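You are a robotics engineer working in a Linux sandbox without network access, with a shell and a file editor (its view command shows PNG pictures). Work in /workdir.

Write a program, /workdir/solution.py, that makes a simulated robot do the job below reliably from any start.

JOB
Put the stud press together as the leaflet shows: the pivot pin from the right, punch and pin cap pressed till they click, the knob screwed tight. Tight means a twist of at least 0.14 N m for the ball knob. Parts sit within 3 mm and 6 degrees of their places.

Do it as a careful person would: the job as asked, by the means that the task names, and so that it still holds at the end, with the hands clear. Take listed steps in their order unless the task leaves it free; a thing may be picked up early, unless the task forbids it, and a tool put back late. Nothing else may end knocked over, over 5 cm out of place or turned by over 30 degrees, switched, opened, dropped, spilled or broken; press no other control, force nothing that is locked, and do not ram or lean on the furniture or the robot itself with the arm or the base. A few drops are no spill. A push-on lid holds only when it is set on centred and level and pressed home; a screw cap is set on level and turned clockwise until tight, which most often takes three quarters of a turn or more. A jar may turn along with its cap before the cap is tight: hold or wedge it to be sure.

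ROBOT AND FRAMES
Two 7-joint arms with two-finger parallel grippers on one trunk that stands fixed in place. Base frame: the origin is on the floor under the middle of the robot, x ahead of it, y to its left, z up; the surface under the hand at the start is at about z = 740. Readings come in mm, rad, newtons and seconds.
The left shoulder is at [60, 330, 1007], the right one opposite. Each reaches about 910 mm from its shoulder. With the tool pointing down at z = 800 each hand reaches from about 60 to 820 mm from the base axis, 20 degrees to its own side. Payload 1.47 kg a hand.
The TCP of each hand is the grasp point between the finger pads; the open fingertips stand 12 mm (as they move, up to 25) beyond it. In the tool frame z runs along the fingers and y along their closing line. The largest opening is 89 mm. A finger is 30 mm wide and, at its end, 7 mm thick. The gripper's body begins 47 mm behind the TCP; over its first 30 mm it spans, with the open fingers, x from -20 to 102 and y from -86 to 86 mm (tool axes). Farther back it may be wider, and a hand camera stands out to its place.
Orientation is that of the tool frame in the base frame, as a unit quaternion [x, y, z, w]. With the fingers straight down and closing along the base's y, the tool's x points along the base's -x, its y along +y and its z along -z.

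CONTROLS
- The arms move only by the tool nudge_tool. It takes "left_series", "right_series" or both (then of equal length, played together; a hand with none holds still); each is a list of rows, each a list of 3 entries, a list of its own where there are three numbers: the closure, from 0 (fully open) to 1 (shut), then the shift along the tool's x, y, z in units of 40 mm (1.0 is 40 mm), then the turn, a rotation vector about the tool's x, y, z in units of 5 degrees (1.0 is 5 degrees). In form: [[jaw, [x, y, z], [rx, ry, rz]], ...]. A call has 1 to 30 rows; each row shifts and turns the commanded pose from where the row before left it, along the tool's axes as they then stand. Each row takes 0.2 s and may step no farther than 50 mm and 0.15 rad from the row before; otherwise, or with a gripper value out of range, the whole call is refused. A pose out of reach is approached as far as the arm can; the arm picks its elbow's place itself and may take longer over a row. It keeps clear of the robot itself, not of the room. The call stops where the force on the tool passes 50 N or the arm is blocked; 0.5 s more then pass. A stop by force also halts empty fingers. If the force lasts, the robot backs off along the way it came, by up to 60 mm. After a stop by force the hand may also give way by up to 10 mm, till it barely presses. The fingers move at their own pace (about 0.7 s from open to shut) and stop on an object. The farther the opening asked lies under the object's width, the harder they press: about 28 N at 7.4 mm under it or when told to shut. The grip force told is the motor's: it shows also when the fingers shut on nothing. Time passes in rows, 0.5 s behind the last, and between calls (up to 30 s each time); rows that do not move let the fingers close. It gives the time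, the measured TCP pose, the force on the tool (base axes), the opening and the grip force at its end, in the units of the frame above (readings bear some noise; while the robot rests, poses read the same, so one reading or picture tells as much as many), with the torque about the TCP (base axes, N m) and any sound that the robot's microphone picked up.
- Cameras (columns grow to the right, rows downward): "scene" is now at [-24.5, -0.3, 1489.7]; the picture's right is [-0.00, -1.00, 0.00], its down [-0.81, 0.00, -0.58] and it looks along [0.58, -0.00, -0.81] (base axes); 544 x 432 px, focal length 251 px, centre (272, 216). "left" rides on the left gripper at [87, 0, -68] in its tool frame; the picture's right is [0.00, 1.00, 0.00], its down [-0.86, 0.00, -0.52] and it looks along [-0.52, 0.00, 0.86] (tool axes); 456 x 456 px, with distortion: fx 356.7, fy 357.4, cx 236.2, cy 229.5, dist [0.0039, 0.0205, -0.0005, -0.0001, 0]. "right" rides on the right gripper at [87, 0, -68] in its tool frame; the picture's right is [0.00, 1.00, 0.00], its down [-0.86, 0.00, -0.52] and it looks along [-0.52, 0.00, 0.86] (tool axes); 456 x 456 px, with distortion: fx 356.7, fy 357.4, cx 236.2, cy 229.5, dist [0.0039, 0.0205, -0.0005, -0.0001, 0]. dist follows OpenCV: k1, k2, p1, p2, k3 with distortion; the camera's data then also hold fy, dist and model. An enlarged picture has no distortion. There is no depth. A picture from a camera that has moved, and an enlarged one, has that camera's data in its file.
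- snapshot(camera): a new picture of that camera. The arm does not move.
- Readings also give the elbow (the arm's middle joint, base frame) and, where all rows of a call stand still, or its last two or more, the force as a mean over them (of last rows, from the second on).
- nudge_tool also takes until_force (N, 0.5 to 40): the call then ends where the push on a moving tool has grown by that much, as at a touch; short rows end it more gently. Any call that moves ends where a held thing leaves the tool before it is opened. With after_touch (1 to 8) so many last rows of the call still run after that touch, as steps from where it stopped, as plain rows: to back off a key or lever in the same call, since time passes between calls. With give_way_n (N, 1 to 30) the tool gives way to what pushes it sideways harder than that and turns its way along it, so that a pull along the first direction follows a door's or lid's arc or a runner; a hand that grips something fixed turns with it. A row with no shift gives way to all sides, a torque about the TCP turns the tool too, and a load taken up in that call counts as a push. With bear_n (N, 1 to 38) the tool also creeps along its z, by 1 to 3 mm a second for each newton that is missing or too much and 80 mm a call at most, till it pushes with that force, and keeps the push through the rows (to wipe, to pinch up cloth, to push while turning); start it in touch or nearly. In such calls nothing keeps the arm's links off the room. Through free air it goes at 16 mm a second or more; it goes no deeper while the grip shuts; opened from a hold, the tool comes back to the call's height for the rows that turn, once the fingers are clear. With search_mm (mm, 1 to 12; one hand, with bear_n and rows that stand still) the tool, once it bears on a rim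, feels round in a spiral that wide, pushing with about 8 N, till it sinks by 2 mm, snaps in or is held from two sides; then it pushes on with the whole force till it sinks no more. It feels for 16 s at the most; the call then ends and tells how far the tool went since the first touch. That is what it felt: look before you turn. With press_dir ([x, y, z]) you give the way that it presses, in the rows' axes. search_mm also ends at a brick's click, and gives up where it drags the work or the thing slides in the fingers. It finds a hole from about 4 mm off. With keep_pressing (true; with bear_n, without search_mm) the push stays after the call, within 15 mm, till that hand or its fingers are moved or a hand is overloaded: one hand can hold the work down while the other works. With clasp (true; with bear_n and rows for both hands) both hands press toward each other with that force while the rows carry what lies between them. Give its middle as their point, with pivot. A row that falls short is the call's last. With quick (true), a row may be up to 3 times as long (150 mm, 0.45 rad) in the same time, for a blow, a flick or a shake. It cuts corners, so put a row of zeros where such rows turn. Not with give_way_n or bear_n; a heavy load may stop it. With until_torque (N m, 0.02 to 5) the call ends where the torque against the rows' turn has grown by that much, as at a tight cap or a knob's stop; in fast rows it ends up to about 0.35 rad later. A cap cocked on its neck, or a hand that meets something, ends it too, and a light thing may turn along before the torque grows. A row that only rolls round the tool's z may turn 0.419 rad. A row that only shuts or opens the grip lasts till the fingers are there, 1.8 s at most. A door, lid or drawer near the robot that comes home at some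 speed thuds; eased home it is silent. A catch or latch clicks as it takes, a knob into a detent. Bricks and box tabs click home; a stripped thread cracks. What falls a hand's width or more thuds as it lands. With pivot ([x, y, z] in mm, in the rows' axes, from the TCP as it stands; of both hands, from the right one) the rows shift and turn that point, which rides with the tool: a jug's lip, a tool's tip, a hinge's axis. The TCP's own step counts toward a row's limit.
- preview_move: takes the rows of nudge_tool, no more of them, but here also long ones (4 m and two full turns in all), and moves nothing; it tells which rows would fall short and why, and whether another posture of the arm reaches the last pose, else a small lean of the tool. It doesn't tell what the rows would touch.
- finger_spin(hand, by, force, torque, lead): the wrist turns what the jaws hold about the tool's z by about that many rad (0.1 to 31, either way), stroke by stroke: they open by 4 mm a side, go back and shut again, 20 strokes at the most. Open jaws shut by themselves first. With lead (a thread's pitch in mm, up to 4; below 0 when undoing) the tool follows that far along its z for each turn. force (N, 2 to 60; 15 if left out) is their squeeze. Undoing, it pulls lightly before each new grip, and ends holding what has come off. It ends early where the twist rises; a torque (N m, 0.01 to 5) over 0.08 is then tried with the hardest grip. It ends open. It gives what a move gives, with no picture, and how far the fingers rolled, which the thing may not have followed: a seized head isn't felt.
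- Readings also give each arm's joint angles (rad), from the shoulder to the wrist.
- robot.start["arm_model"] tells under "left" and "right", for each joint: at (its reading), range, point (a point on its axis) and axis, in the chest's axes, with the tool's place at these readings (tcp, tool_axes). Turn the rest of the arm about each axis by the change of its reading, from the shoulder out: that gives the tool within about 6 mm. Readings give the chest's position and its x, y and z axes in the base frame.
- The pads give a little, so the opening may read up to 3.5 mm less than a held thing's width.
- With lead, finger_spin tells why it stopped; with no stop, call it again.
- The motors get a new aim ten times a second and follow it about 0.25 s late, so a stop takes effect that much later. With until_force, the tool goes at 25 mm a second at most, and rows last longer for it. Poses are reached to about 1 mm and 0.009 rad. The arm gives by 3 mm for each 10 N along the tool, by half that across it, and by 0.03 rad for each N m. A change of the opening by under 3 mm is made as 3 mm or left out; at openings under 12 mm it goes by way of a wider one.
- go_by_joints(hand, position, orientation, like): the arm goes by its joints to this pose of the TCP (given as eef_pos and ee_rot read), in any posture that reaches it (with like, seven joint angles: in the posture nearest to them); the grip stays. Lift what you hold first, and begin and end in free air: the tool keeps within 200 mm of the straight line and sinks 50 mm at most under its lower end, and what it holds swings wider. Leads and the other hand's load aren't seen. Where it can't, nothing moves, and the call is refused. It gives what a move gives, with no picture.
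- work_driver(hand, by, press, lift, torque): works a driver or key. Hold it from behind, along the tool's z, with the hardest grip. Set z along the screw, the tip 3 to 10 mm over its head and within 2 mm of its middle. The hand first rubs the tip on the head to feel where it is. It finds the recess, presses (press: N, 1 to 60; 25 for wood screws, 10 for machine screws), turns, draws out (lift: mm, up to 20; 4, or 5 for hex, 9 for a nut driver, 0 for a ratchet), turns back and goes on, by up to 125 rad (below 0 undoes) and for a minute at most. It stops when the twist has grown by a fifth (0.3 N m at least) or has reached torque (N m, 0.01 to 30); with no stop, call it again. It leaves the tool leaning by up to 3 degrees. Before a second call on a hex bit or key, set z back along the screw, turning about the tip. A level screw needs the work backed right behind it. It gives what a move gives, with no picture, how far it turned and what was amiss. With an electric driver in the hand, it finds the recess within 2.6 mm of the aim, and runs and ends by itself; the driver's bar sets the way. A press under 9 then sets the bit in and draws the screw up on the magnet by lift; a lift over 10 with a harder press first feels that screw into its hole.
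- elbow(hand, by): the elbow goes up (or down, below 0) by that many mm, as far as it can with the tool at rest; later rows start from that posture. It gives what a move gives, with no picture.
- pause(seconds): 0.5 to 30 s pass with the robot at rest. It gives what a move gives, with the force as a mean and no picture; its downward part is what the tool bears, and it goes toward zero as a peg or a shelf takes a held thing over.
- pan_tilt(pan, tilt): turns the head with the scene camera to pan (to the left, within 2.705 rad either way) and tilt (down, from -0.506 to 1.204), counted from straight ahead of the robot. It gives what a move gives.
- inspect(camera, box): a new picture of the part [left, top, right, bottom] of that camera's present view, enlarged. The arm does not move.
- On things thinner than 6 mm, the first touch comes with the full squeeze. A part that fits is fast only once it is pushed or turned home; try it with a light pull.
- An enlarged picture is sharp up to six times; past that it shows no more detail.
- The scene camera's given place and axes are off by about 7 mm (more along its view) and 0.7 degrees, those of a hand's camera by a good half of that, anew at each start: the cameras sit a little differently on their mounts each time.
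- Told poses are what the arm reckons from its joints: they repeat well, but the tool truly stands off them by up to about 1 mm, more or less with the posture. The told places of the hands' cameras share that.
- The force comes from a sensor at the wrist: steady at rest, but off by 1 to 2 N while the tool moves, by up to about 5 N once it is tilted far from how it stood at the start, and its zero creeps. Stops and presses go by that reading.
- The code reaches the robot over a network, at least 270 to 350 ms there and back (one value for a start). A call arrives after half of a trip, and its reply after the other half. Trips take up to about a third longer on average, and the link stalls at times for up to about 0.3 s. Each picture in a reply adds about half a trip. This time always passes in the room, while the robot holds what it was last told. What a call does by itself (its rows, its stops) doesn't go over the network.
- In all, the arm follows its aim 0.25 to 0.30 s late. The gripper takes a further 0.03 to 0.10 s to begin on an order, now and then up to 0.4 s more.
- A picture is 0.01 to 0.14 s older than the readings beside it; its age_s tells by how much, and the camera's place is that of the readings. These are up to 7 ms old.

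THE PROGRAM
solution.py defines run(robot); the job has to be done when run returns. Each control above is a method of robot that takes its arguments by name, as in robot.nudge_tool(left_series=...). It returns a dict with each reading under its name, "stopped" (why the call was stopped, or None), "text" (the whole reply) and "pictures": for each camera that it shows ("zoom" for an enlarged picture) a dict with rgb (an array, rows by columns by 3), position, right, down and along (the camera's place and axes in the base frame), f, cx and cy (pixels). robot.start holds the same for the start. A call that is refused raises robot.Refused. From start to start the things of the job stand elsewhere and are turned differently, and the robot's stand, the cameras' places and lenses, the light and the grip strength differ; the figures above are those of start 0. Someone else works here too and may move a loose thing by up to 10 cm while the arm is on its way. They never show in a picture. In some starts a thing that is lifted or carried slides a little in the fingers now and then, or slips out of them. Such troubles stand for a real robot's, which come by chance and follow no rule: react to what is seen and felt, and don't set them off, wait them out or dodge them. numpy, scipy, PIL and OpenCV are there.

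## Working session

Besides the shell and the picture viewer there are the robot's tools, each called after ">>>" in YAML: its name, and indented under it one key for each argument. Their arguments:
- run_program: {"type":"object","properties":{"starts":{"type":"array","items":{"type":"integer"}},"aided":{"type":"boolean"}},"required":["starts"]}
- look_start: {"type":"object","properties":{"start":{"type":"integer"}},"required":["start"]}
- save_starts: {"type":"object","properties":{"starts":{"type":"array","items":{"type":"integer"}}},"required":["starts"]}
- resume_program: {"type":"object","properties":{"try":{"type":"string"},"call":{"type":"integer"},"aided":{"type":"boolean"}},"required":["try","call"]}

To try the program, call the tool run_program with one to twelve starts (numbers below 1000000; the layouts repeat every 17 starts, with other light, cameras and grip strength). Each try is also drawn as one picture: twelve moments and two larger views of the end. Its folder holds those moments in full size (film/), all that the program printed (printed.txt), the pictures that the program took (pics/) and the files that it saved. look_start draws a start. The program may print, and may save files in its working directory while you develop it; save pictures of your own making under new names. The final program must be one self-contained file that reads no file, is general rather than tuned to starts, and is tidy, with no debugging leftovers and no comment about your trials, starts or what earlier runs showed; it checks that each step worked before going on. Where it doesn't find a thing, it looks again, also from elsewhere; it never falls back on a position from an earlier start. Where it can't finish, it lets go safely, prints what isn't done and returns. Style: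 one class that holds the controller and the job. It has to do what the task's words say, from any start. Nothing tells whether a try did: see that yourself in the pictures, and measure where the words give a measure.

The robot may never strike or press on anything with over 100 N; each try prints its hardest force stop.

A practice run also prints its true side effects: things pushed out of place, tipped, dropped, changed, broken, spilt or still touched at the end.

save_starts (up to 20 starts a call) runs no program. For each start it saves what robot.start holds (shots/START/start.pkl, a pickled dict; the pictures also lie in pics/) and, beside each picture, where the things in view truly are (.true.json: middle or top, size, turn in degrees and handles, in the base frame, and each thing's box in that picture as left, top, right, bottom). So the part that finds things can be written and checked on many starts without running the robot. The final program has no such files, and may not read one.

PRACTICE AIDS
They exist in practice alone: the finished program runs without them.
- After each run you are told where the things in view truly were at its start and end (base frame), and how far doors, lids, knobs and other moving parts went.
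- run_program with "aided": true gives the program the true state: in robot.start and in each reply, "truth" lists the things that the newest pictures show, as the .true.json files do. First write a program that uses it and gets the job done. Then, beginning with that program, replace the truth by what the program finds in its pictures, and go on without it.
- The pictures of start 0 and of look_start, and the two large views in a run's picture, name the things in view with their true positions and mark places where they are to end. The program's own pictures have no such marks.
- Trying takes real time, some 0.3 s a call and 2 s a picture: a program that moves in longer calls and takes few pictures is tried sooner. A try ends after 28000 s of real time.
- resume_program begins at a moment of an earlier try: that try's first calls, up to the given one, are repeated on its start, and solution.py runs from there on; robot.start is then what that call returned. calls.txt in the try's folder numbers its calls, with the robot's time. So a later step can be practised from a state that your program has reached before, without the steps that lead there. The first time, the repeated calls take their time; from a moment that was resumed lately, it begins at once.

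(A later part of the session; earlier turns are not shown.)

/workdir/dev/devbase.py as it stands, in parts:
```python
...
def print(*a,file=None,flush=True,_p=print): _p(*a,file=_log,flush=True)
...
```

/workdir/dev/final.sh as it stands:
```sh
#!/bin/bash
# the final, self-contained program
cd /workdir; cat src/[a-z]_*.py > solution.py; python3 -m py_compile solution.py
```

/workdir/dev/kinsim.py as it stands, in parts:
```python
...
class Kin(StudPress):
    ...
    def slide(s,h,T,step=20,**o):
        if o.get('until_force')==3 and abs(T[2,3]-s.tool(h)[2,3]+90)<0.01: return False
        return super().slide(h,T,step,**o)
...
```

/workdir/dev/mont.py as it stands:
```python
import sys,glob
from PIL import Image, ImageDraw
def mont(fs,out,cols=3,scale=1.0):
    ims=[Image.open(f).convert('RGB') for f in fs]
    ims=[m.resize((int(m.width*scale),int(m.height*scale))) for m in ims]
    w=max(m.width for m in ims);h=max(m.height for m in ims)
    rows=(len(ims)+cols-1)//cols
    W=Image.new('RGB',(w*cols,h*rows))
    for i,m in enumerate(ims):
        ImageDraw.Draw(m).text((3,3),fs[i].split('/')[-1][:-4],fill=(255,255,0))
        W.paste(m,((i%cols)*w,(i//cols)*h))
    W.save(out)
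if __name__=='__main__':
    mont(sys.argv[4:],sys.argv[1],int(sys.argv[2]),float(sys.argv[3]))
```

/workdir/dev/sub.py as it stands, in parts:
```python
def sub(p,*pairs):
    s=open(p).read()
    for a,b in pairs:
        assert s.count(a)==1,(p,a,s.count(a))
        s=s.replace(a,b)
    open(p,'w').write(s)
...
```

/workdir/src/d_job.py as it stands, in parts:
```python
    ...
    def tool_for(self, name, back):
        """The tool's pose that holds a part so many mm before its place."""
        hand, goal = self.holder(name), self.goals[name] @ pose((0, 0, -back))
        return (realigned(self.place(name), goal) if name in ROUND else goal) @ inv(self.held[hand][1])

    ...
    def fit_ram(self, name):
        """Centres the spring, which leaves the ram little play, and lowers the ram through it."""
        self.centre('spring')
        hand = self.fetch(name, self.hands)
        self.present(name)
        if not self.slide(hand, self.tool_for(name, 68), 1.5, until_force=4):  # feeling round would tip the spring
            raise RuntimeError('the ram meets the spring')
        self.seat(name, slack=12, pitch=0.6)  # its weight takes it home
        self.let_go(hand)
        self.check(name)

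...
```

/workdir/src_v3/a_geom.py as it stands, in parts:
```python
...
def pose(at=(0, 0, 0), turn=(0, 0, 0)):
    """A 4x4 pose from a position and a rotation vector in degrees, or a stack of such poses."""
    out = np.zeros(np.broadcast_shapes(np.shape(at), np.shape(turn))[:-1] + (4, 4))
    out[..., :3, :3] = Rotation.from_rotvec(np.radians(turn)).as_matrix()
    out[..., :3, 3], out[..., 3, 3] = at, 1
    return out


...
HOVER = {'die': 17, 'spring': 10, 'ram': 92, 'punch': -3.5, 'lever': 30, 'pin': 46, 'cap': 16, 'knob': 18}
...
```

```bash
cd /workdir && sed -n 151,320p runs/063_start1020/log.txt | grep -v "inspect\|snapshot" | cut -c1-190
```

```text
OFFSET -2.5
#136 t254 nudge l [-14.5, -0.9, 185.8] w 24.8 F [-0.6, 0.9, -0.3]   
#137 t257 nudge l [-14.0, -0.8, 174.3] w 24.8 F [-1.6, 1.9, 2.6] {'until_force': 4}  
#138 t258 nudge l [-14.1, -0.6, 173.2] w 37.0 F [-1.0, 1.0, 0.1]   
#139 t260 nudge l [-63.2, -0.2, 173.0] w 37.0 F [-0.5, 1.0, -0.2]   
  M15 spring srl at [0.1, 0.4, 156.9] ax [-0.013, 0.001, -1.0] d [0.3, 0.5, -1.6] 0.8 r-f 0.3 ev [0.11, 0.27, 0.26] sh [0.83, 0.65, 0.56] ('true', [-2.0, 1.0, 171.0], 180)
CHECKPOINT spring 142 414 cpu 103 MB 645
#143 t266 go_by r [-89.4, -164.5, 379.0] w 88.8 F [-0.2, 0.0, 0.1]  ('dq', 0.06, [1.4, -0.5, -0.8, 1.9, -0.3, 1.7, -1.0]) 
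#144 t269 go_by r [-126.4, -384.0, 375.4] w 88.8 F [-0.6, -0.2, 0.1]  ('dq', 0.05, [1.4, -1.3, -0.7, 2.0, -0.8, 2.2, -2.4]) 
#145 t270 go_by l [-113.9, -3.1, 170.9] w 37.0 F [-0.8, 0.9, 0.1]  ('dq', 0.03, [0.4, 0.6, 1.1, 2.5, -1.9, 2.0, 2.6]) 
#146 t272 go_by l [-66.2, 94.3, 366.1] w 37.0 F [-0.8, 1.4, -0.6]  ('dq', 0.03, [0.7, 0.1, 0.7, 2.3, -1.7, 2.0, 1.4]) 
#147 t275 go_by l [-104.3, 252.6, 509.2] w 37.0 F [-1.0, 1.6, -0.9]  ('dq', 0.05, [0.9, -0.4, 0.2, 2.2, -1.4, 2.1, 0.1]) 
#148 t278 go_by l [-135.0, 410.8, 497.4] w 37.0 F [-0.6, 1.6, -0.6]  ('dq', 0.03, [1.2, -0.8, -0.2, 2.1, -1.1, 2.1, -1.1]) 
#149 t280 go_by l [-123.6, 462.2, 373.3] w 37.0 F [0.0, 0.1, -0.2]  ('dq', 0.04, [1.5, -1.3, -0.7, 2.0, -0.8, 2.2, -2.4]) 
  M16 frame s at [-0.1, -0.0, -0.0] ax [0.0, 0.0, 1.0] d [-0.0, 0.0, -0.0] 0.0 r-f 0.0 ev [0.77] sh  ('true', [10.0, 0.0, 108.0], 0)
  TRUE before [-2.0, 1.0, 171.0] 76.0 180
#152 t283 nudge l [-123.6, 462.2, 373.6] w 37.0 F [0.1, -0.0, -0.3]   
#153 t285 go_by l [-83.9, 220.0, 404.0] w 37.0 F [0.0, -0.1, -0.2]  ('dq', 0.04, [1.3, -0.5, -0.6, 1.8, -0.3, 1.7, -1.2]) 
#154 t288 go_by l [-8.9, 5.3, 244.8] w 37.0 F [0.0, 0.2, -0.1]  ('dq', 0.07, [1.3, 0.3, -0.6, 1.7, 0.2, 1.2, 0.1]) 
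#156 t290 nudge l [-8.3, 5.0, 215.4] w 37.0 F [0.2, 0.1, -0.3]   
#157 t292 nudge l [-8.1, 5.6, 190.6] w 37.0 F [0.0, -0.1, -0.3] {'until_force': 5}  
#158 t293 nudge l [-8.2, 5.5, 190.8] w 24.8 F [-0.1, -0.2, -0.1]   
#159 t294 nudge l [-8.2, 5.5, 190.8] w 38.0 F [0.0, -0.1, -0.3]   
#160 t298 nudge l [-8.6, -5.0, 190.7] w 38.0 F [0.1, -0.1, -0.3] {'until_force': 5}  
#161 t299 nudge l [-8.5, -4.8, 190.8] w 24.8 F [0.1, -0.1, -0.4]   
#162 t301 nudge l [-8.5, -4.8, 190.8] w 38.0 F [0.0, -0.1, -0.3]   
#163 t304 nudge l [-8.6, 5.3, 190.5] w 38.0 F [-0.0, -0.2, 0.2] {'until_force': 5}  
#164 t306 nudge l [-8.8, 4.9, 190.4] w 24.8 F [0.1, -0.3, -0.2]   
#165 t307 nudge l [-8.8, 4.9, 190.5] w 38.0 F [-0.0, -0.2, -0.2]   
#166 t309 nudge l [-8.6, 5.6, 245.7] w 38.0 F [-0.1, 0.2, -0.2]   
  M17 spring srl at [-0.1, 0.2, 157.6] ax [-0.005, -0.01, -1.0] d [0.1, 0.4, -0.9] 0.6 r-f 0.2 ev [0.11, -0.0, 0.18] sh [0.81, 0.0, 0.58] ('true', [-1.0, 2.0, 171.0], 180)
  TRUE after [-1.0, 2.0, 171.0] 75.0 180
#171 t316 nudge l [-8.8, 5.6, 245.9] w 31.4 F [0.1, 0.1, -0.2]   
#172 t317 go_by l [-8.8, 5.4, 336.9] w 31.4 F [-0.1, 0.2, -0.0]  ('dq', 0.03, [1.3, 0.3, -0.6, 1.4, 0.2, 1.5, 0.1]) 
#173 t319 go_by l [45.9, 151.7, 150.6] w 31.4 F [0.1, -0.1, -0.2]  ('dq', 0.04, [1.1, 0.2, -0.7, 2.0, 0.2, 1.0, 0.0]) 
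  M18 ram l at [45.7, 150.8, 10.0] ax [-0.001, -0.001, 1.0] d [-0.2, 0.1, 0.0] 0.1 r-f 0.1 ev [0.35] sh [0.89] ('true', [46.0, 151.0, 48.0], 0)
#175 t321 nudge l [45.7, 151.6, 130.4] w 31.4 F [-0.3, 0.6, -0.7]   
#176 t323 nudge l [45.6, 151.7, 96.3] w 31.4 F [-0.0, -0.1, -0.1] {'until_force': 7}  
#177 t325 nudge l [45.5, 151.4, 96.4] w 18.8 F [-0.3, -0.8, 0.2]   
#178 t328 nudge l [45.6, 152.0, 151.7] w 18.8 F [0.0, -0.3, -2.7] {'until_force': 12}  
#179 t331 go_by l [45.8, 152.3, 392.3] w 18.8 F [0.1, -0.1, -2.4]  ('dq', 0.02, [1.2, 0.2, -0.9, 1.4, 0.2, 1.6, 0.1]) 
#180 t334 go_by l [-122.1, -21.3, 323.7] w 18.8 F [0.8, -1.8, -2.5]  ('dq', 0.03, [0.9, 0.3, -0.5, 1.9, 1.3, 1.9, -0.5]) 
#181 go_by_joints REFUSED it found no way there; nothing moved
#181 go_by_joints REFUSED it found no way there; nothing moved
#181 t336 go_by l [-122.6, -40.2, 345.4] w 18.8 F [0.2, -1.8, -2.6]  ('dq', 0.04, [0.8, 0.3, -0.4, 2.0, 1.5, 1.9, -0.6]) 
#182 t338 go_by l [-103.8, -44.7, 364.2] w 18.8 F [0.5, -1.9, -2.5]  ('dq', 0.02, [0.7, 0.3, -0.4, 2.1, 1.8, 2.0, -0.7]) 
#183 go_by_joints REFUSED it found no way there; nothing moved
#183 t339 go_by l [-69.4, -30.7, 374.8] w 18.8 F [0.3, -1.6, -2.5]  ('dq', 0.02, [0.7, 0.3, -0.3, 2.2, 2.1, 2.1, -0.9]) 
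#184 t341 go_by l [-29.3, -0.0, 370.1] w 18.8 F [0.0, -1.4, -2.6]  ('dq', 0.03, [0.6, 0.4, -0.2, 2.3, 2.4, 2.2, -1.0]) 
#186 t343 nudge r [-126.4, -384.1, 375.3] w 39.6 F [-0.1, -0.2, 0.2]   
#187 t345 go_by r [-29.2, -117.7, 487.5] w 39.6 F [0.2, 1.2, 0.2]  ('dq', 0.46, [1.4, -0.7, -0.9, 1.8, 0.2, 1.3, -2.6]) 
  M19 ram lr at [-29.3, -60.0, 432.4] ax [0.003, 0.704, -0.71] d [0.4, -0.1, 1.6] 0.3 r-f 0.5 ev [0.25, 0.26] sh [0.8, 0.54] ('true', [-28.0, -32.0, 405.0], 135)
#190 t348 nudge r [-29.3, -103.7, 475.2] w 39.6 F [0.2, 1.1, 0.3]   
#191 t351 nudge r [-28.8, -78.9, 450.9] w 39.6 F [0.6, 0.8, 0.5] {'until_force': 7}  
#192 t352 nudge r [-28.9, -79.0, 451.0] w 28.1 F [0.6, 1.0, 0.7]   
#193 t353 nudge l [-29.5, 0.5, 369.8] w 30.4 F [0.4, -1.2, -0.3]   
#194 t355 nudge l [-29.4, 35.9, 334.2] w 30.4 F [0.2, -1.2, -0.3]   
#195 t357 go_by l [-27.3, 78.2, 290.4] w 30.4 F [0.1, -1.1, -0.7]  ('dq', 0.06, [0.5, 0.6, -0.3, 2.3, 2.1, 2.4, -1.2]) 
#196 t359 go_by l [-342.0, 187.7, 406.2] w 30.4 F [0.4, -1.2, -0.6]  ('dq', 0.03, [1.0, -0.4, -0.5, 2.2, 0.7, 2.3, -1.8]) 
#197 t362 go_by l [-123.2, 461.7, 374.2] w 30.4 F [0.0, -0.3, -0.5]  ('dq', 0.04, [1.5, -1.3, -0.7, 2.0, -0.8, 2.2, -2.4]) 
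#198 t365 go_by r [0.2, -0.3, 346.8] w 28.1 F [-0.0, 0.0, 0.2]  ('dq', 0.02, [1.4, 0.1, -0.8, 1.6, 0.1, 1.5, -2.3]) 
#200 t367 nudge r [-0.0, -0.5, 322.1] w 28.1 F [0.3, -0.2, 0.0]   
#201 t370 go_by l [-217.6, 207.8, 361.4] w 30.4 F [0.7, -1.3, -0.5]  ('dq', 0.02, [1.1, -0.4, -0.7, 2.1, 0.4, 1.9, -1.7]) 
#202 t373 go_by l [43.9, 154.1, 215.5] w 30.4 F [0.7, -1.1, -0.2]  ('dq', 0.06, [0.6, 0.3, -0.8, 2.2, 1.6, 1.7, -1.0]) 
  M20 ram srl at [0.4, 0.4, 295.1] ax [-0.008, -0.004, -1.0] d [0.2, 0.9, -1.7] 0.3 r-f 0.1 ev [0.12, 0.19, 0.35] sh [0.83, 0.79, 0.94] ('true', [0.0, 0.0, 257.0], 180)
#207 t379 nudge r [-1.0, -1.1, 303.6] w 28.1 F [0.4, -0.1, 0.3]   
  M21 ram srl at [-0.1, -0.1, 276.6] ax [-0.0, 0.002, -1.0] d [0.3, -0.1, 0.1] 0.1 r-f 0.3 ev [0.14, 0.18, 0.37] sh [0.81, 0.8, 0.93] ('true', [0.0, 0.0, 238.0], 180)
#211 t383 nudge r [-0.8, -1.3, 303.9] w 28.1 F [0.2, -0.1, 0.2]   
#212 t387 nudge r [-0.5, -1.2, 284.4] w 28.1 F [-0.3, 0.1, 0.4] {'until_force': 4}  stopped in row 16 (right hand): the force on the tool changed by as much as was asked; the commanded pose 
At the ram: the ram meets the spring.
#213 t390 nudge l [42.6, 199.2, 222.3] w 30.4 F [0.4, -1.6, 0.1] {'until_force': 12}  
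#214 t392 nudge r [-0.9, -0.9, 312.2] w 28.1 F [-0.1, -0.1, -0.1] {'until_force': 8}  
#215 t395 go_by l [-218.2, 231.2, 363.2] w 30.4 F [0.6, -1.6, -0.3]  ('dq', 0.03, [1.0, -0.5, -0.7, 2.1, 0.4, 2.0, -1.7]) 
#216 t397 go_by l [-124.1, 462.4, 373.5] w 30.4 F [-0.0, -0.5, -0.3]  ('dq', 0.04, [1.5, -1.3, -0.7, 2.0, -0.8, 2.2, -2.4]) 
#217 t400 go_by r [-126.4, -384.3, 375.6] w 28.1 F [-0.1, -0.2, -0.0]  ('dq', 0.04, [1.5, -1.3, -0.7, 2.0, -0.8, 2.2, -2.4]) 
  M22 frame s at [-0.0, 0.0, -0.0] ax [-0.0, 0.0, 1.0] d [0.0, 0.0, -0.0] 0.0 r-f 0.0 ev [0.76] sh  ('true', [10.0, 0.0, 108.0], 0)
  M23 spring srl at [0.3, 0.7, 158.5] ax [0.009, 0.003, -1.0] d [0.2, 0.6, 0.0] 0.5 r-f 0.5 ev [0.11, -0.0, -0.0] sh [0.87, 0.0, 0.0] ('true', [0.0, 1.0, 171.0], 180)
  M24 frame s at [0.0, -0.0, -0.0] ax [-0.0, -0.0, 1.0] d [0.0, -0.0, -0.0] 0.0 r-f 0.0 ev [0.75] sh  ('true', [10.0, 0.0, 108.0], 0)
  TRUE before [0.0, 1.0, 171.0] 76.0 180
#224 t407 nudge l [-124.4, 462.1, 373.6] w 38.3 F [0.1, -0.6, -0.0]   
#225 t410 go_by l [-83.6, 218.3, 400.1] w 38.3 F [0.2, -0.4, -0.3]  ('dq', 0.04, [1.4, -0.5, -0.7, 1.8, -0.3, 1.7, -1.2]) 
#226 t412 go_by l [-8.4, 5.3, 245.3] w 38.3 F [-0.0, -0.5, -0.0]  ('dq', 0.1, [1.3, 0.3, -0.6, 1.7, 0.2, 1.2, 0.1]) 
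#228 t414 nudge l [-8.8, 4.7, 215.3] w 38.3 F [-0.0, -0.3, -0.1]   
#229 t416 nudge l [-8.5, 5.6, 190.3] w 38.3 F [0.2, -0.4, 0.1] {'until_force': 5}  
#230 t417 nudge l [-8.4, 5.3, 190.4] w 24.8 F [0.2, -0.4, 0.1]   
#231 t419 nudge l [-8.3, 5.2, 190.5] w 38.0 F [0.2, -0.4, 0.2]   
#232 t422 nudge l [-7.9, -5.0, 190.1] w 38.0 F [0.2, -0.6, -0.1] {'until_force': 5}  
#233 t424 nudge l [-8.9, -4.8, 190.0] w 24.8 F [0.2, -0.7, 0.1]   
#234 t425 nudge l [-8.9, -4.8, 190.0] w 38.0 F [0.3, -0.6, 0.0]   
#235 t428 nudge l [-8.7, 4.8, 190.4] w 38.0 F [-0.0, -0.5, -0.2] {'until_force': 5}  
#236 t430 nudge l [-8.5, 4.8, 190.7] w 24.8 F [-0.1, -0.5, -0.0]   
#237 t431 nudge l [-8.5, 4.7, 190.7] w 38.0 F [-0.0, -0.6, -0.0]   
#238 t433 nudge l [-8.2, 5.1, 246.1] w 38.0 F [0.2, -0.6, -0.1]   
  M25 spring srl at [-0.8, 0.2, 158.1] ax [-0.024, -0.012, -1.0] d [-0.5, 0.4, -0.4] 1.5 r-f 0.1 ev [0.1, -0.0, 0.17] sh [0.78, 0.0, 0.62] ('true', [-1.0, 1.0, 171.0], 180)
  TRUE after [-1.0, 1.0, 171.0] 75.0 180
#243 t439 go_by l [-89.8, 218.6, 408.4] w 38.0 F [-0.0, -0.3, -0.0]  ('dq', 0.07, [1.3, -0.5, -0.6, 1.8, -0.3, 1.7, -1.2]) 
#244 t442 go_by l [-124.4, 462.4, 373.6] w 38.0 F [0.1, -0.3, 0.1]  ('dq', 0.15, [1.3, -1.2, -0.7, 2.0, -0.7, 2.1, -2.5]) 
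#245 t445 go_by r [-1.2, -2.2, 348.5] w 28.1 F [0.1, 0.3, -2.1]  ('dq', 0.01, [0.8, 0.1, -0.2, 1.6, 0.0, 1.5, -2.3]) 
#247 t448 nudge r [-0.9, -0.9, 323.9] w 28.1 F [0.1, 0.2, -1.9]   
#248 t451 go_by l [-192.3, 208.9, 354.9] w 38.0 F [0.6, -1.6, 0.1]  ('dq', 0.02, [0.9, -0.4, -0.6, 2.1, 0.4, 1.9, -1.7]) 
#249 t454 go_by l [44.3, 154.1, 216.5] w 38.0 F [0.5, -1.5, 0.6]  ('dq', 0.03, [0.5, 0.3, -0.6, 2.2, 1.6, 1.6, -1.0]) 
  M26 ram srl at [-0.1, 0.2, 296.8] ax [0.005, -0.001, -1.0] d [-0.3, 0.3, -0.1] 0.1 r-f 0.3 ev [0.1, 0.18, 0.35] sh [0.76, 0.77, 0.94] ('true', [0.0, 0.0, 259.0], 180)
#254 t459 nudge r [-1.0, -1.2, 304.0] w 28.1 F [-0.1, 0.3, -2.0]   
  M27 ram srl at [0.1, -0.5, 277.2] ax [0.005, -0.002, -1.0] d [0.4, -0.5, 0.3] 0.1 r-f 0.3 ev [0.07, 0.17, 0.39] sh [0.83, 0.78, 0.93] ('true', [0.0, 0.0, 239.0], 180)
#258 t464 nudge r [-0.7, -0.4, 303.2] w 28.1 F [-0.3, 0.2, -2.2]   
#259 t468 nudge r [-0.8, -0.6, 279.4] w 28.1 F [-0.2, 0.2, -2.1] {'until_force': 4}  
#260 t471 nudge r [-0.7, -0.6, 268.4] w 28.1 F [-0.1, 0.1, -2.3] {'until_force': 4}  stopped in row 11 (right hand): the force on the tool changed by as much as was asked; the commanded pose
#261 t472 nudge r [-0.7, -1.3, 270.3] w 28.1 F [0.0, 0.6, -2.6]   
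#262 t479 nudge r [-0.5, -1.2, 225.2] w 27.7 F [-0.1, -0.2, -1.8] {'until_force': 4}  
#263 t482 nudge r [-0.3, -1.1, 211.6] w 27.7 F [0.0, 0.2, -1.9] {'until_force': 4}  stopped in row 12 (right hand): the force on the tool changed by as much as was asked; the commanded pose 
#264 t484 nudge r [-0.2, -1.0, 211.8] w 39.3 F [-0.1, 0.2, 0.1]   
#265 t486 nudge r [-1.2, -1.5, 261.8] w 39.3 F [-0.1, 0.2, -0.0]   
  M28 ram srl at [-0.4, -0.0, 184.3] ax [0.01, 0.006, -1.0] d [-0.0, 0.2, -0.2] 0.7 r-f 0.4 ev [0.06, 0.07, 0.1] sh [0.75, 0.53, 0.66] ('true', [0.0, 0.0, 146.0], 180)
#269 t491 go_by l [-220.2, 207.7, 370.1] w 38.0 F [0.5, -1.6, 0.1]  ('dq', 0.02, [1.0, -0.5, -0.6, 2.1, 0.4, 1.9, -1.7]) 
#270 t494 go_by l [-124.2, 462.0, 373.7] w 38.0 F [-0.1, -0.3, 0.2]  ('dq', 0.04, [1.5, -1.3, -0.7, 2.0, -0.8, 2.2, -2.4]) 
#271 t496 go_by r [-126.6, -384.1, 375.8] w 39.3 F [-0.2, -0.2, 0.3]  ('dq', 0.04, [1.5, -1.3, -0.7, 2.0, -0.8, 2.2, -2.4]) 
  M29 frame s at [0.0, -0.1, -0.0] ax [-0.0, -0.0, 1.0] d [0.0, -0.1, -0.0] 0.0 r-f 0.0 ev [0.76] sh  ('true', [10.0, 0.0, 108.0], 0)
#273 t500 go_by r [-194.2, -115.6, 340.6] w 39.3 F [-0.1, 0.7, 0.4]  ('dq', 0.02, [1.2, -0.6, -0.8, 2.2, 0.3, 1.7, -1.8]) 
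#274 t503 go_by r [3.2, -84.5, 181.7] w 39.3 F [0.3, 1.2, 0.6]  ('dq', 0.05, [0.9, 0.1, -0.9, 2.4, 1.4, 1.2, -1.1]) 
  M30 ram srl at [0.4, 0.1, 184.3] ax [-0.005, 0.001, -1.0] d [0.3, 0.1, -0.2] 0.3 r-f 0.6 ev [0.11, 0.11, -0.0] sh [0.85, 0.72, 0.0] ('true', [0.0, 0.0, 146.0], 180)
CHECKPOINT ram 278 663 cpu 129 MB 645
```

```bash
cd /workdir && python3 dev/mont.py /tmp/m.png 1 1 runs/063_start1020/M17_spring.jpg runs/063_start1020/M21_ram.jpg runs/063_start1020/M23_spring.jpg; for s in 1033 1034; do grep -v "inspect\|snapshot" runs/063_start$s/log.txt | tail -10 | cut -c1-170; done
```

```text
   idle r [44.1, -154.9, 216.0] moved [1.0, -1.0, 0.0] F [0.0, 0.0, 0.3]
  M23 ram srl at [0.2, 0.4, 276.3] ax [-0.0, 0.005, -1.0] d [0.3, 0.2, 0.0] 0.1 r-f 0.3 ev [0.13, 0.38, 0.15] sh [0.81, 0.94, 0.86] ('true', [0.0, 1.0, 238.0], 180)
#241 t417 nudge l [-0.6, 0.9, 301.0] w 27.6 F [-0.2, 0.3, -2.3]   
#242 t421 nudge l [-0.6, 0.6, 277.3] w 27.6 F [-0.2, -0.1, -2.1] {'until_force': 4}  
#243 t428 nudge l [0.1, 0.6, 232.1] w 27.6 F [-0.2, 0.1, -2.2] {'until_force': 4}  
#244 t433 nudge l [-0.0, 0.4, 209.2] w 27.6 F [-0.3, 0.3, -1.9] {'until_force': 4}  stopped in row 17 (left hand): the force on the tool changed by as much as was asked; 
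#245 t434 nudge l [-0.0, 0.4, 209.4] w 40.0 F [-0.1, 0.1, -0.0]   
#246 t436 nudge l [-0.6, 0.8, 259.3] w 40.0 F [0.1, -0.3, -0.2]   
  M24 ram srl at [0.5, 0.1, 184.4] ax [-0.002, -0.002, -1.0] d [0.3, -0.1, -0.1] 0.1 r-f 0.3 ev [0.09, 0.14, 0.09] sh [0.86, 0.67, 0.77] ('true', [0.0, 0.0, 146.0], 180)
CHECKPOINT ram 249 605 cpu 133 MB 660
#219 t383 nudge l [-1.7, -1.4, 234.1] w 27.5 F [-0.0, 3.1, -3.6]   
#220 t385 nudge l [-1.8, -1.3, 233.2] w 27.5 F [0.2, 1.8, -2.9] {'until_force': 4}  stopped in row 4 (left hand): the force on the tool changed by as much as was asked; t
#221 t386 nudge l [-3.0, -1.1, 233.8] w 27.5 F [1.0, 2.1, -3.6]   
#222 t388 nudge l [-3.0, -1.1, 233.6] w 27.5 F [0.1, 1.4, -3.0] {'until_force': 4}  stopped in row 5 (left hand): the force on the tool changed by as much as was asked; t
#223 t389 nudge l [-2.2, -1.6, 234.3] w 27.5 F [-1.1, 1.6, -2.7]   
#224 t392 nudge l [-1.6, -1.0, 220.3] w 27.5 F [-0.3, 0.4, -2.8] {'until_force': 4}  stopped in row 12 (left hand): the force on the tool changed by as much as was asked;
#225 t393 nudge l [-1.2, -1.2, 220.8] w 39.1 F [-0.2, 0.3, -0.3]   
#226 t395 nudge l [-3.0, -0.8, 270.1] w 39.1 F [-0.0, 0.2, -0.4]   
  M22 ram srl at [-0.1, -0.3, 184.2] ax [-0.0, -0.002, -1.0] d [0.2, -0.3, -0.3] 0.1 r-f 0.3 ev [0.12, 0.09, 0.08] sh [0.89, 0.64, 0.72] ('true', [0.0, -1.0, 146.0], 180)
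CHECKPOINT ram 229 547 cpu 115 MB 669
```

```bash
cd /workdir && awk '/TRUE after/,0' runs/063_start1034/log.txt | grep -v "inspect\|snapshot\|go_by" | cut -c1-175
```

```text
  TRUE after [1.0, 0.0, 171.0] -136.0 0
#170 t294 nudge r [-174.6, -383.4, 374.7] w 30.7 F [-0.0, 0.4, 0.2]   
  M18 ram r at [159.8, -9.8, 1.0] ax [-0.003, -0.003, 1.0] d [-0.2, 0.0, -0.0] 0.2 r-f 0.3 ev [0.33] sh [0.79] ('true', [160.0, -10.0, 39.0], 0)
#175 t302 nudge r [159.2, -9.9, 121.5] w 30.7 F [-0.0, 0.3, 0.3]   
#176 t304 nudge r [159.3, -9.7, 86.9] w 30.7 F [-0.0, 0.6, 0.5] {'until_force': 7}  
#177 t305 nudge r [159.9, -10.3, 87.9] w 18.8 F [-0.1, 1.0, 1.2]   
#178 t308 nudge r [159.8, -10.5, 143.2] w 18.8 F [-0.6, 0.5, -2.2] {'until_force': 12}  
#184 t321 nudge l [-177.2, 463.2, 373.5] w 38.0 F [-0.2, 0.2, -0.1]   
   idle r [-30.3, -1.9, 370.0] moved [1.3, -1.0, -0.2] F [0.1, 0.2, -0.2]
  M19 ram lr at [-47.2, 55.1, 426.8] ax [0.297, -0.683, -0.667] d [-5.7, -2.7, -2.4] 17.4 r-f 3.5 ev [0.32, 0.19] sh [0.66, 0.83] ('true', [-37.0, 31.0, 402.0], 132)
#188 t327 nudge l [-67.0, 97.3, 466.6] w 38.0 F [-2.1, -0.2, -1.3]   
#189 t329 nudge l [-56.9, 73.1, 443.5] w 38.0 F [-1.9, -0.1, -1.3] {'until_force': 7}  
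#190 t330 nudge l [-56.7, 73.5, 443.5] w 27.5 F [-2.2, 0.3, -1.3]   
#191 t332 nudge r [-30.6, 0.6, 370.1] w 31.3 F [0.1, 0.0, 2.2]   
#192 t334 nudge r [-30.3, -35.0, 334.9] w 31.3 F [0.1, 0.2, 2.2]   
#198 t347 nudge l [0.2, -0.1, 322.0] w 27.5 F [-0.2, 0.2, -2.1]   
  M20 ram srl at [0.6, -0.6, 297.1] ax [-0.029, -0.001, -1.0] d [-0.4, -0.9, 1.0] 1.7 r-f 0.5 ev [0.2, 0.4, 0.16] sh [0.79, 0.95, 0.83] ('true', [0.0, -1.0, 258.0], 178)
#206 t359 nudge l [-1.8, 0.2, 301.5] w 27.5 F [0.1, -0.2, -2.2]   
  M21 ram srl at [-0.3, 0.8, 276.1] ax [0.0, 0.005, -1.0] d [0.1, 1.5, -0.9] 0.2 r-f 0.7 ev [0.12, 0.4, 0.08] sh [0.91, 0.91, 0.87] ('true', [0.0, 1.0, 237.0], 180)
#210 t363 nudge l [-2.0, -0.8, 301.8] w 27.5 F [0.3, 0.0, -1.8]   
#211 t367 nudge l [-0.9, -1.1, 277.8] w 27.5 F [0.1, 0.2, -2.3] {'until_force': 4}  
#212 t373 nudge l [-0.9, -0.4, 241.9] w 27.5 F [-0.2, 0.7, -2.3] {'until_force': 4}  stopped in row 26 (left hand): the force on the tool changed by as much as was asked; the 
#213 t374 nudge l [-0.9, -0.1, 242.6] w 27.5 F [-0.8, 2.6, -3.6]   
#214 t376 nudge l [-0.8, 0.1, 242.3] w 27.5 F [-0.5, 1.6, -3.4] {'until_force': 4}  stopped in row 4 (left hand): the force on the tool changed by as much as was asked; the co
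#215 t377 nudge l [-1.9, -0.6, 243.6] w 27.5 F [0.7, 2.7, -3.4]   
#216 t379 nudge l [-2.7, -1.2, 236.3] w 27.5 F [0.2, 1.1, -2.6] {'until_force': 4}  stopped in row 8 (left hand): the force on the tool changed by as much as was asked; the co
#217 t380 nudge l [-2.0, -0.8, 237.8] w 27.5 F [-0.7, 2.1, -3.2]   
#218 t382 nudge l [-1.7, -0.7, 232.8] w 27.5 F [-0.0, 1.8, -2.8] {'until_force': 4}  stopped in row 7 (left hand): the force on the tool changed by as much as was asked; the c
#219 t383 nudge l [-1.7, -1.4, 234.1] w 27.5 F [-0.0, 3.1, -3.6]   
#220 t385 nudge l [-1.8, -1.3, 233.2] w 27.5 F [0.2, 1.8, -2.9] {'until_force': 4}  stopped in row 4 (left hand): the force on the tool changed by as much as was asked; the co
#221 t386 nudge l [-3.0, -1.1, 233.8] w 27.5 F [1.0, 2.1, -3.6]   
#222 t388 nudge l [-3.0, -1.1, 233.6] w 27.5 F [0.1, 1.4, -3.0] {'until_force': 4}  stopped in row 5 (left hand): the force on the tool changed by as much as was asked; the co
#223 t389 nudge l [-2.2, -1.6, 234.3] w 27.5 F [-1.1, 1.6, -2.7]   
#224 t392 nudge l [-1.6, -1.0, 220.3] w 27.5 F [-0.3, 0.4, -2.8] {'until_force': 4}  stopped in row 12 (left hand): the force on the tool changed by as much as was asked; the 
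#225 t393 nudge l [-1.2, -1.2, 220.8] w 39.1 F [-0.2, 0.3, -0.3]   
#226 t395 nudge l [-3.0, -0.8, 270.1] w 39.1 F [-0.0, 0.2, -0.4]   
  M22 ram srl at [-0.1, -0.3, 184.2] ax [-0.0, -0.002, -1.0] d [0.2, -0.3, -0.3] 0.1 r-f 0.3 ev [0.12, 0.09, 0.08] sh [0.89, 0.64, 0.72] ('true', [0.0, -1.0, 146.0], 180)
CHECKPOINT ram 229 547 cpu 115 MB 669
```

View /tmp/m.png

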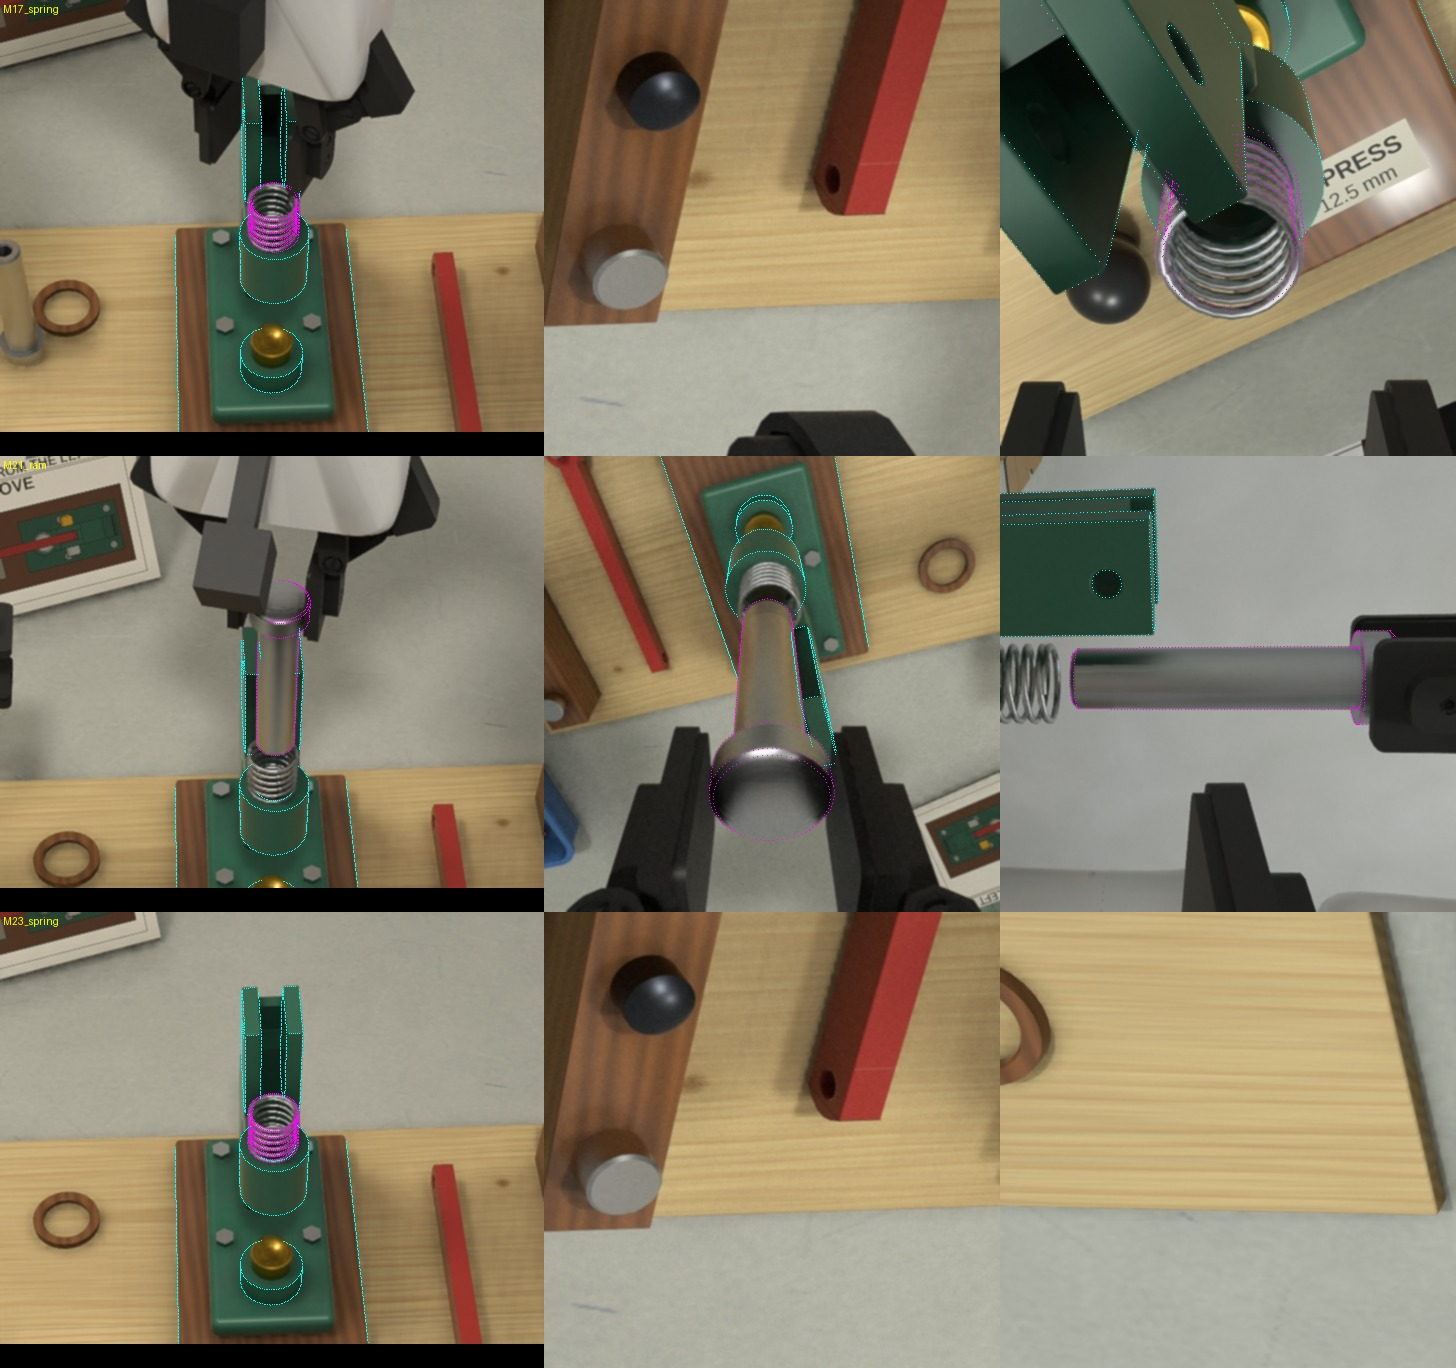

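```bash
cd /workdir && sed -n 1,5p runs/062_start1037/calls.txt | cut -c1-300; cat dev/springs.py | head -60; ls runs/062_start1037
```

```text
1 1.0 s nudge_tool
2 3.2 s go_by_joints
3 4.3 s nudge_tool
4 6.4 s go_by_joints
5 6.7 s inspect
exec(open('/workdir/dev/rerun.py').read())
import re
def cal(run):
    p=f'/tmp/{run}.pkl'
    if not os.path.exists(p):
        s=rerun(run); pickle.dump({k:v for k,v in s.__dict__.items() if k not in('robot','troubles')},open(p,'wb'))
    s=Rr(Fake(0)); s.__dict__.update(pickle.load(open(p,'rb'))); return s
def steps(run):
    L=[l.split() for l in open(f'/workdir/runs/{run}/calls.txt')]; S=''.join(l[3][0] for l in L); T=[float(l[1]) for l in L]
    return [(int(L[m.start()][0]),len(m[1])) for m in re.finditer('iiiniii(n+)',S)],S
def lastframe(s,c0):
    J={c:json.load(open(p[:-4]+'.json')) for c,p in s.files.items() if c<c0 and c+1 not in s.files and c-1 not in s.files}
    J={c:j['f'] for c,j in J.items() if j['position'][2]>1400}
    return [c for c in J if J[c]>0.9*max(J.values())][-1]
if __name__=='__main__':
 for run in sys.argv[1:]:
  try:
    st,S=steps(run); s=cal(run); s.parts={'die':GOALS['die']}; s.done=['die']
    (c,n),(c2,n2)=st[1],st[2]; cams=list(s.plain)
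    s.queue=[lastframe(s,c)]; s.shown=(); s.follow_frame(); s.parts['die']=s.goals['die']
    hand=min(s.hands,key=lambda h:norm(np.array(s.data(c+4+cams.index(h))['position'])-carry(s.station[h],s.goals['spring'][:3,3])))
    k=c+7+n; ready(s,[k,k+1,k+2],{hand:38,s.other(hand):60}); s.parts['spring']=s.goals['spring']
    ev=s.measure('spring',s.plain,(1.5,)*3,(2,)*3); at=s.parts['spring']; g=s.goals['spring'][:3,3]
    print(run[-4:],int(run[-4:])%17,hand[0],'toolz',s.tool(hand)[:3,2].round(1),'n',n,'foot',(at[:3,3]-g).round(1),'top',(carry(at,UP*-26)-g).round(1),ev,'ram nudges',n2,flush=True)
  except Exception as e: print(run,repr(e))
calls.txt
film
film.png
pics
printed.txt
solution.py
```

```bash
cd /workdir && python3 - <<'EOF'
import re
for run in ('062_start1037','062_start1034','062_start1033','062_start1035'):
    L=[l.split() for l in open(f'runs/{run}/calls.txt')]; S=''.join(l[3][0] for l in L); T=[float(l[1]) for l in L]
    ms=list(re.finditer('iiiniii(n+)',S))
    for m in ms[2:4]:
        a,b=m.span(1); print(run,L[a][0],[round(T[i]-T[i-1],1) for i in range(a,min(b,a+30))])
EOF
```

```text
062_start1037 193 [2.7, 2.5, 1.1, 1.7, 1.1, 1.9, 1.0, 1.7, 1.1, 1.7, 1.1, 1.7, 1.1, 1.7, 1.1, 1.7, 1.1, 2.8, 1.1, 1.9, 1.1, 2.1, 1.1, 2.0, 1.1, 6.9, 3.2, 1.0, 1.7, 1.0]
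062_start1034 194 [2.6, 2.4, 1.0, 2.0, 1.1, 1.7, 1.1, 1.8, 1.0, 1.8, 1.1, 1.8, 1.2, 1.8, 1.1, 2.9, 1.0, 1.9, 1.0, 1.8, 1.2, 1.8, 1.1, 1.9, 1.0, 1.8, 1.2, 1.7, 1.0, 2.0]
062_start1034 321 [2.8, 1.7, 1.0, 1.9, 1.0, 2.4, 1.1, 1.8, 1.0, 1.8, 2.7, 1.2, 2.7]
062_start1033 214 [2.8, 6.0, 1.1, 1.6, 1.1, 6.9, 3.3, 1.3, 1.9]
062_start1033 340 [2.8, 1.7, 1.5]
062_start1035 191 [2.7, 6.9, 6.9, 1.5, 2.1, 1.9]
062_start1035 323 [3.0, 1.6, 1.6]
```

```bash
cd /workdir && python3 - <<'EOF'
exec(open('dev/sub.py').read())
sub('src/d_job.py',
('''        if not self.slide(hand, self.tool_for(name, 68), 1.5, until_force=4):  # feeling round would tip the spring
            raise RuntimeError('the ram meets the spring')
''','''        above, within = self.tool_for(name, HOVER[name]), self.tool_for(name, HOVER[name] - 16)
        for aside in pose([(0, 0, 0), (1.2, 0, 0), (-1.2, 0, 0), (0, 1.2, 0), (0, -1.2, 0)]):
            self.slide(hand, aside @ above)
            if self.slide(hand, aside @ within, 1.5, until_force=4):
                break
            self.slide(hand, aside @ above)  # straight back, so as not to drag the spring
        else:
            raise RuntimeError("the ram doesn't enter the spring")
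        self.slide(hand, within)
'''))
EOF
python3 - <<'EOF'
import numpy as np
exec(open('/workdir/src/a_geom.py').read().split('def carry')[0])
print(pose([(0, 0, 0), (1.2, 0, 0), (-1.2, 0, 0), (0, 1.2, 0), (0, -1.2, 0)]).shape)
EOF
sed -n '/def centre/,/def fit_punch/p' src/d_job.py; awk 'length>120' src/*.py | wc -l; OMP_NUM_THREADS=1 timeout 300 python3 dev/kinsim.py 0 9
```

```text
(5, 4, 4)
    def centre(self, name):
        """Pinches a part that stands loose on its place from two directions in turn, which slides it onto the axis."""
        width = HEAD_GRIPS[name][0][1]
        paths = [[self.goals[name] @ pose((0, 0, -back), UP * (side + roll)) @ inv(grasp(0, x, 32))
                  for back, roll in ((55, 30), (25, 30), (0, 30), (0, 0), (0, -30))]
                 for side, x in ((0, 10), (180, -10))]  # off the pads' middle, to keep clear of the fork
        plans = {hand: self.best(hand, paths, self.room(hand, [name]), (width + SPARE, width))
                 for hand in self.hands if hand not in self.held}
        hand, plan = min(plans.items(), key=lambda pair: pair[1].cost)
        if plan.path is None:
            return
        self.go_to(hand, name, plan)
        self.slide(hand, plan.path[1])
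        for tool in plan.path[2], plan.path[4], plan.path[2]:
            if not self.slide(hand, tool, until_force=5):
                raise RuntimeError(f'the {hand} hand met something beside the {name}')
            self.open_to(hand, 0)
            self.open_to(hand, plan.opening)
        self.slide(hand, plan.path[0], 12)
        self.check(name)

    # ------------------------------------------------------------ the leaflet's steps

    def drop_in(self, name):
        """Sets the die or the spring into its place from above."""
        hand = self.fetch(name, self.hands)
        self.present(name)
        self.seat(name, pitch=0.6)
        self.let_go(hand)
        self.check(name)

    def fit_ram(self, name):
        """Centres the spring, which leaves the ram little play, and lowers the ram through it."""
        self.centre('spring')
        hand = self.fetch(name, self.hands)
        self.present(name)
        above, within = self.tool_for(name, HOVER[name]), self.tool_for(name, HOVER[name] - 16)
        for aside in pose([(0, 0, 0), (1.2, 0, 0), (-1.2, 0, 0), (0, 1.2, 0), (0, -1.2, 0)]):
            self.slide(hand, aside @ above)
            if self.slide(hand, aside @ within, 1.5, until_force=4):
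                break
            self.slide(hand, aside @ above)  # straight back, so as not to drag the spring
        else:
            raise RuntimeError("the ram doesn't enter the spring")
        self.slide(hand, within)
        self.seat(name, slack=12, pitch=0.6)  # its weight takes it home
        self.let_go(hand)
        self.check(name)

    def fit_punch(self, name):
0
The knob stands a twist of 1.00 N m.
0 die:l0:3 spring:l3:4 ram:l1r0:7 punch:r1l5r0l0:12 lever:l0r0:4 cap:l0:6 knob:l0:3 291 39
The knob stands a twist of 1.00 N m.
9 die:r0:3 spring:r1:4 ram:l3r0:6 punch:r1l5r0l0:11 lever:l0r0:4 cap:l0:6 knob:r0:3 288 38
```

```bash
cd /workdir && python3 - <<'EOF'
exec(open('dev/sub.py').read())
sub('src/d_job.py',("            if not self.slide(hand, tool, until_force=5):\n                raise RuntimeError(f'the {hand} hand met something beside","            if not self.slide(hand, tool, until_force=7):\n                raise RuntimeError(f'the {hand} hand met something beside"))
EOF
dev/final.sh && cp solution.py solution_v4.py && rm -rf src_v4 && cp -r src src_v4 && diff solution_v3.py solution.py | wc -l
```

```text
52
```

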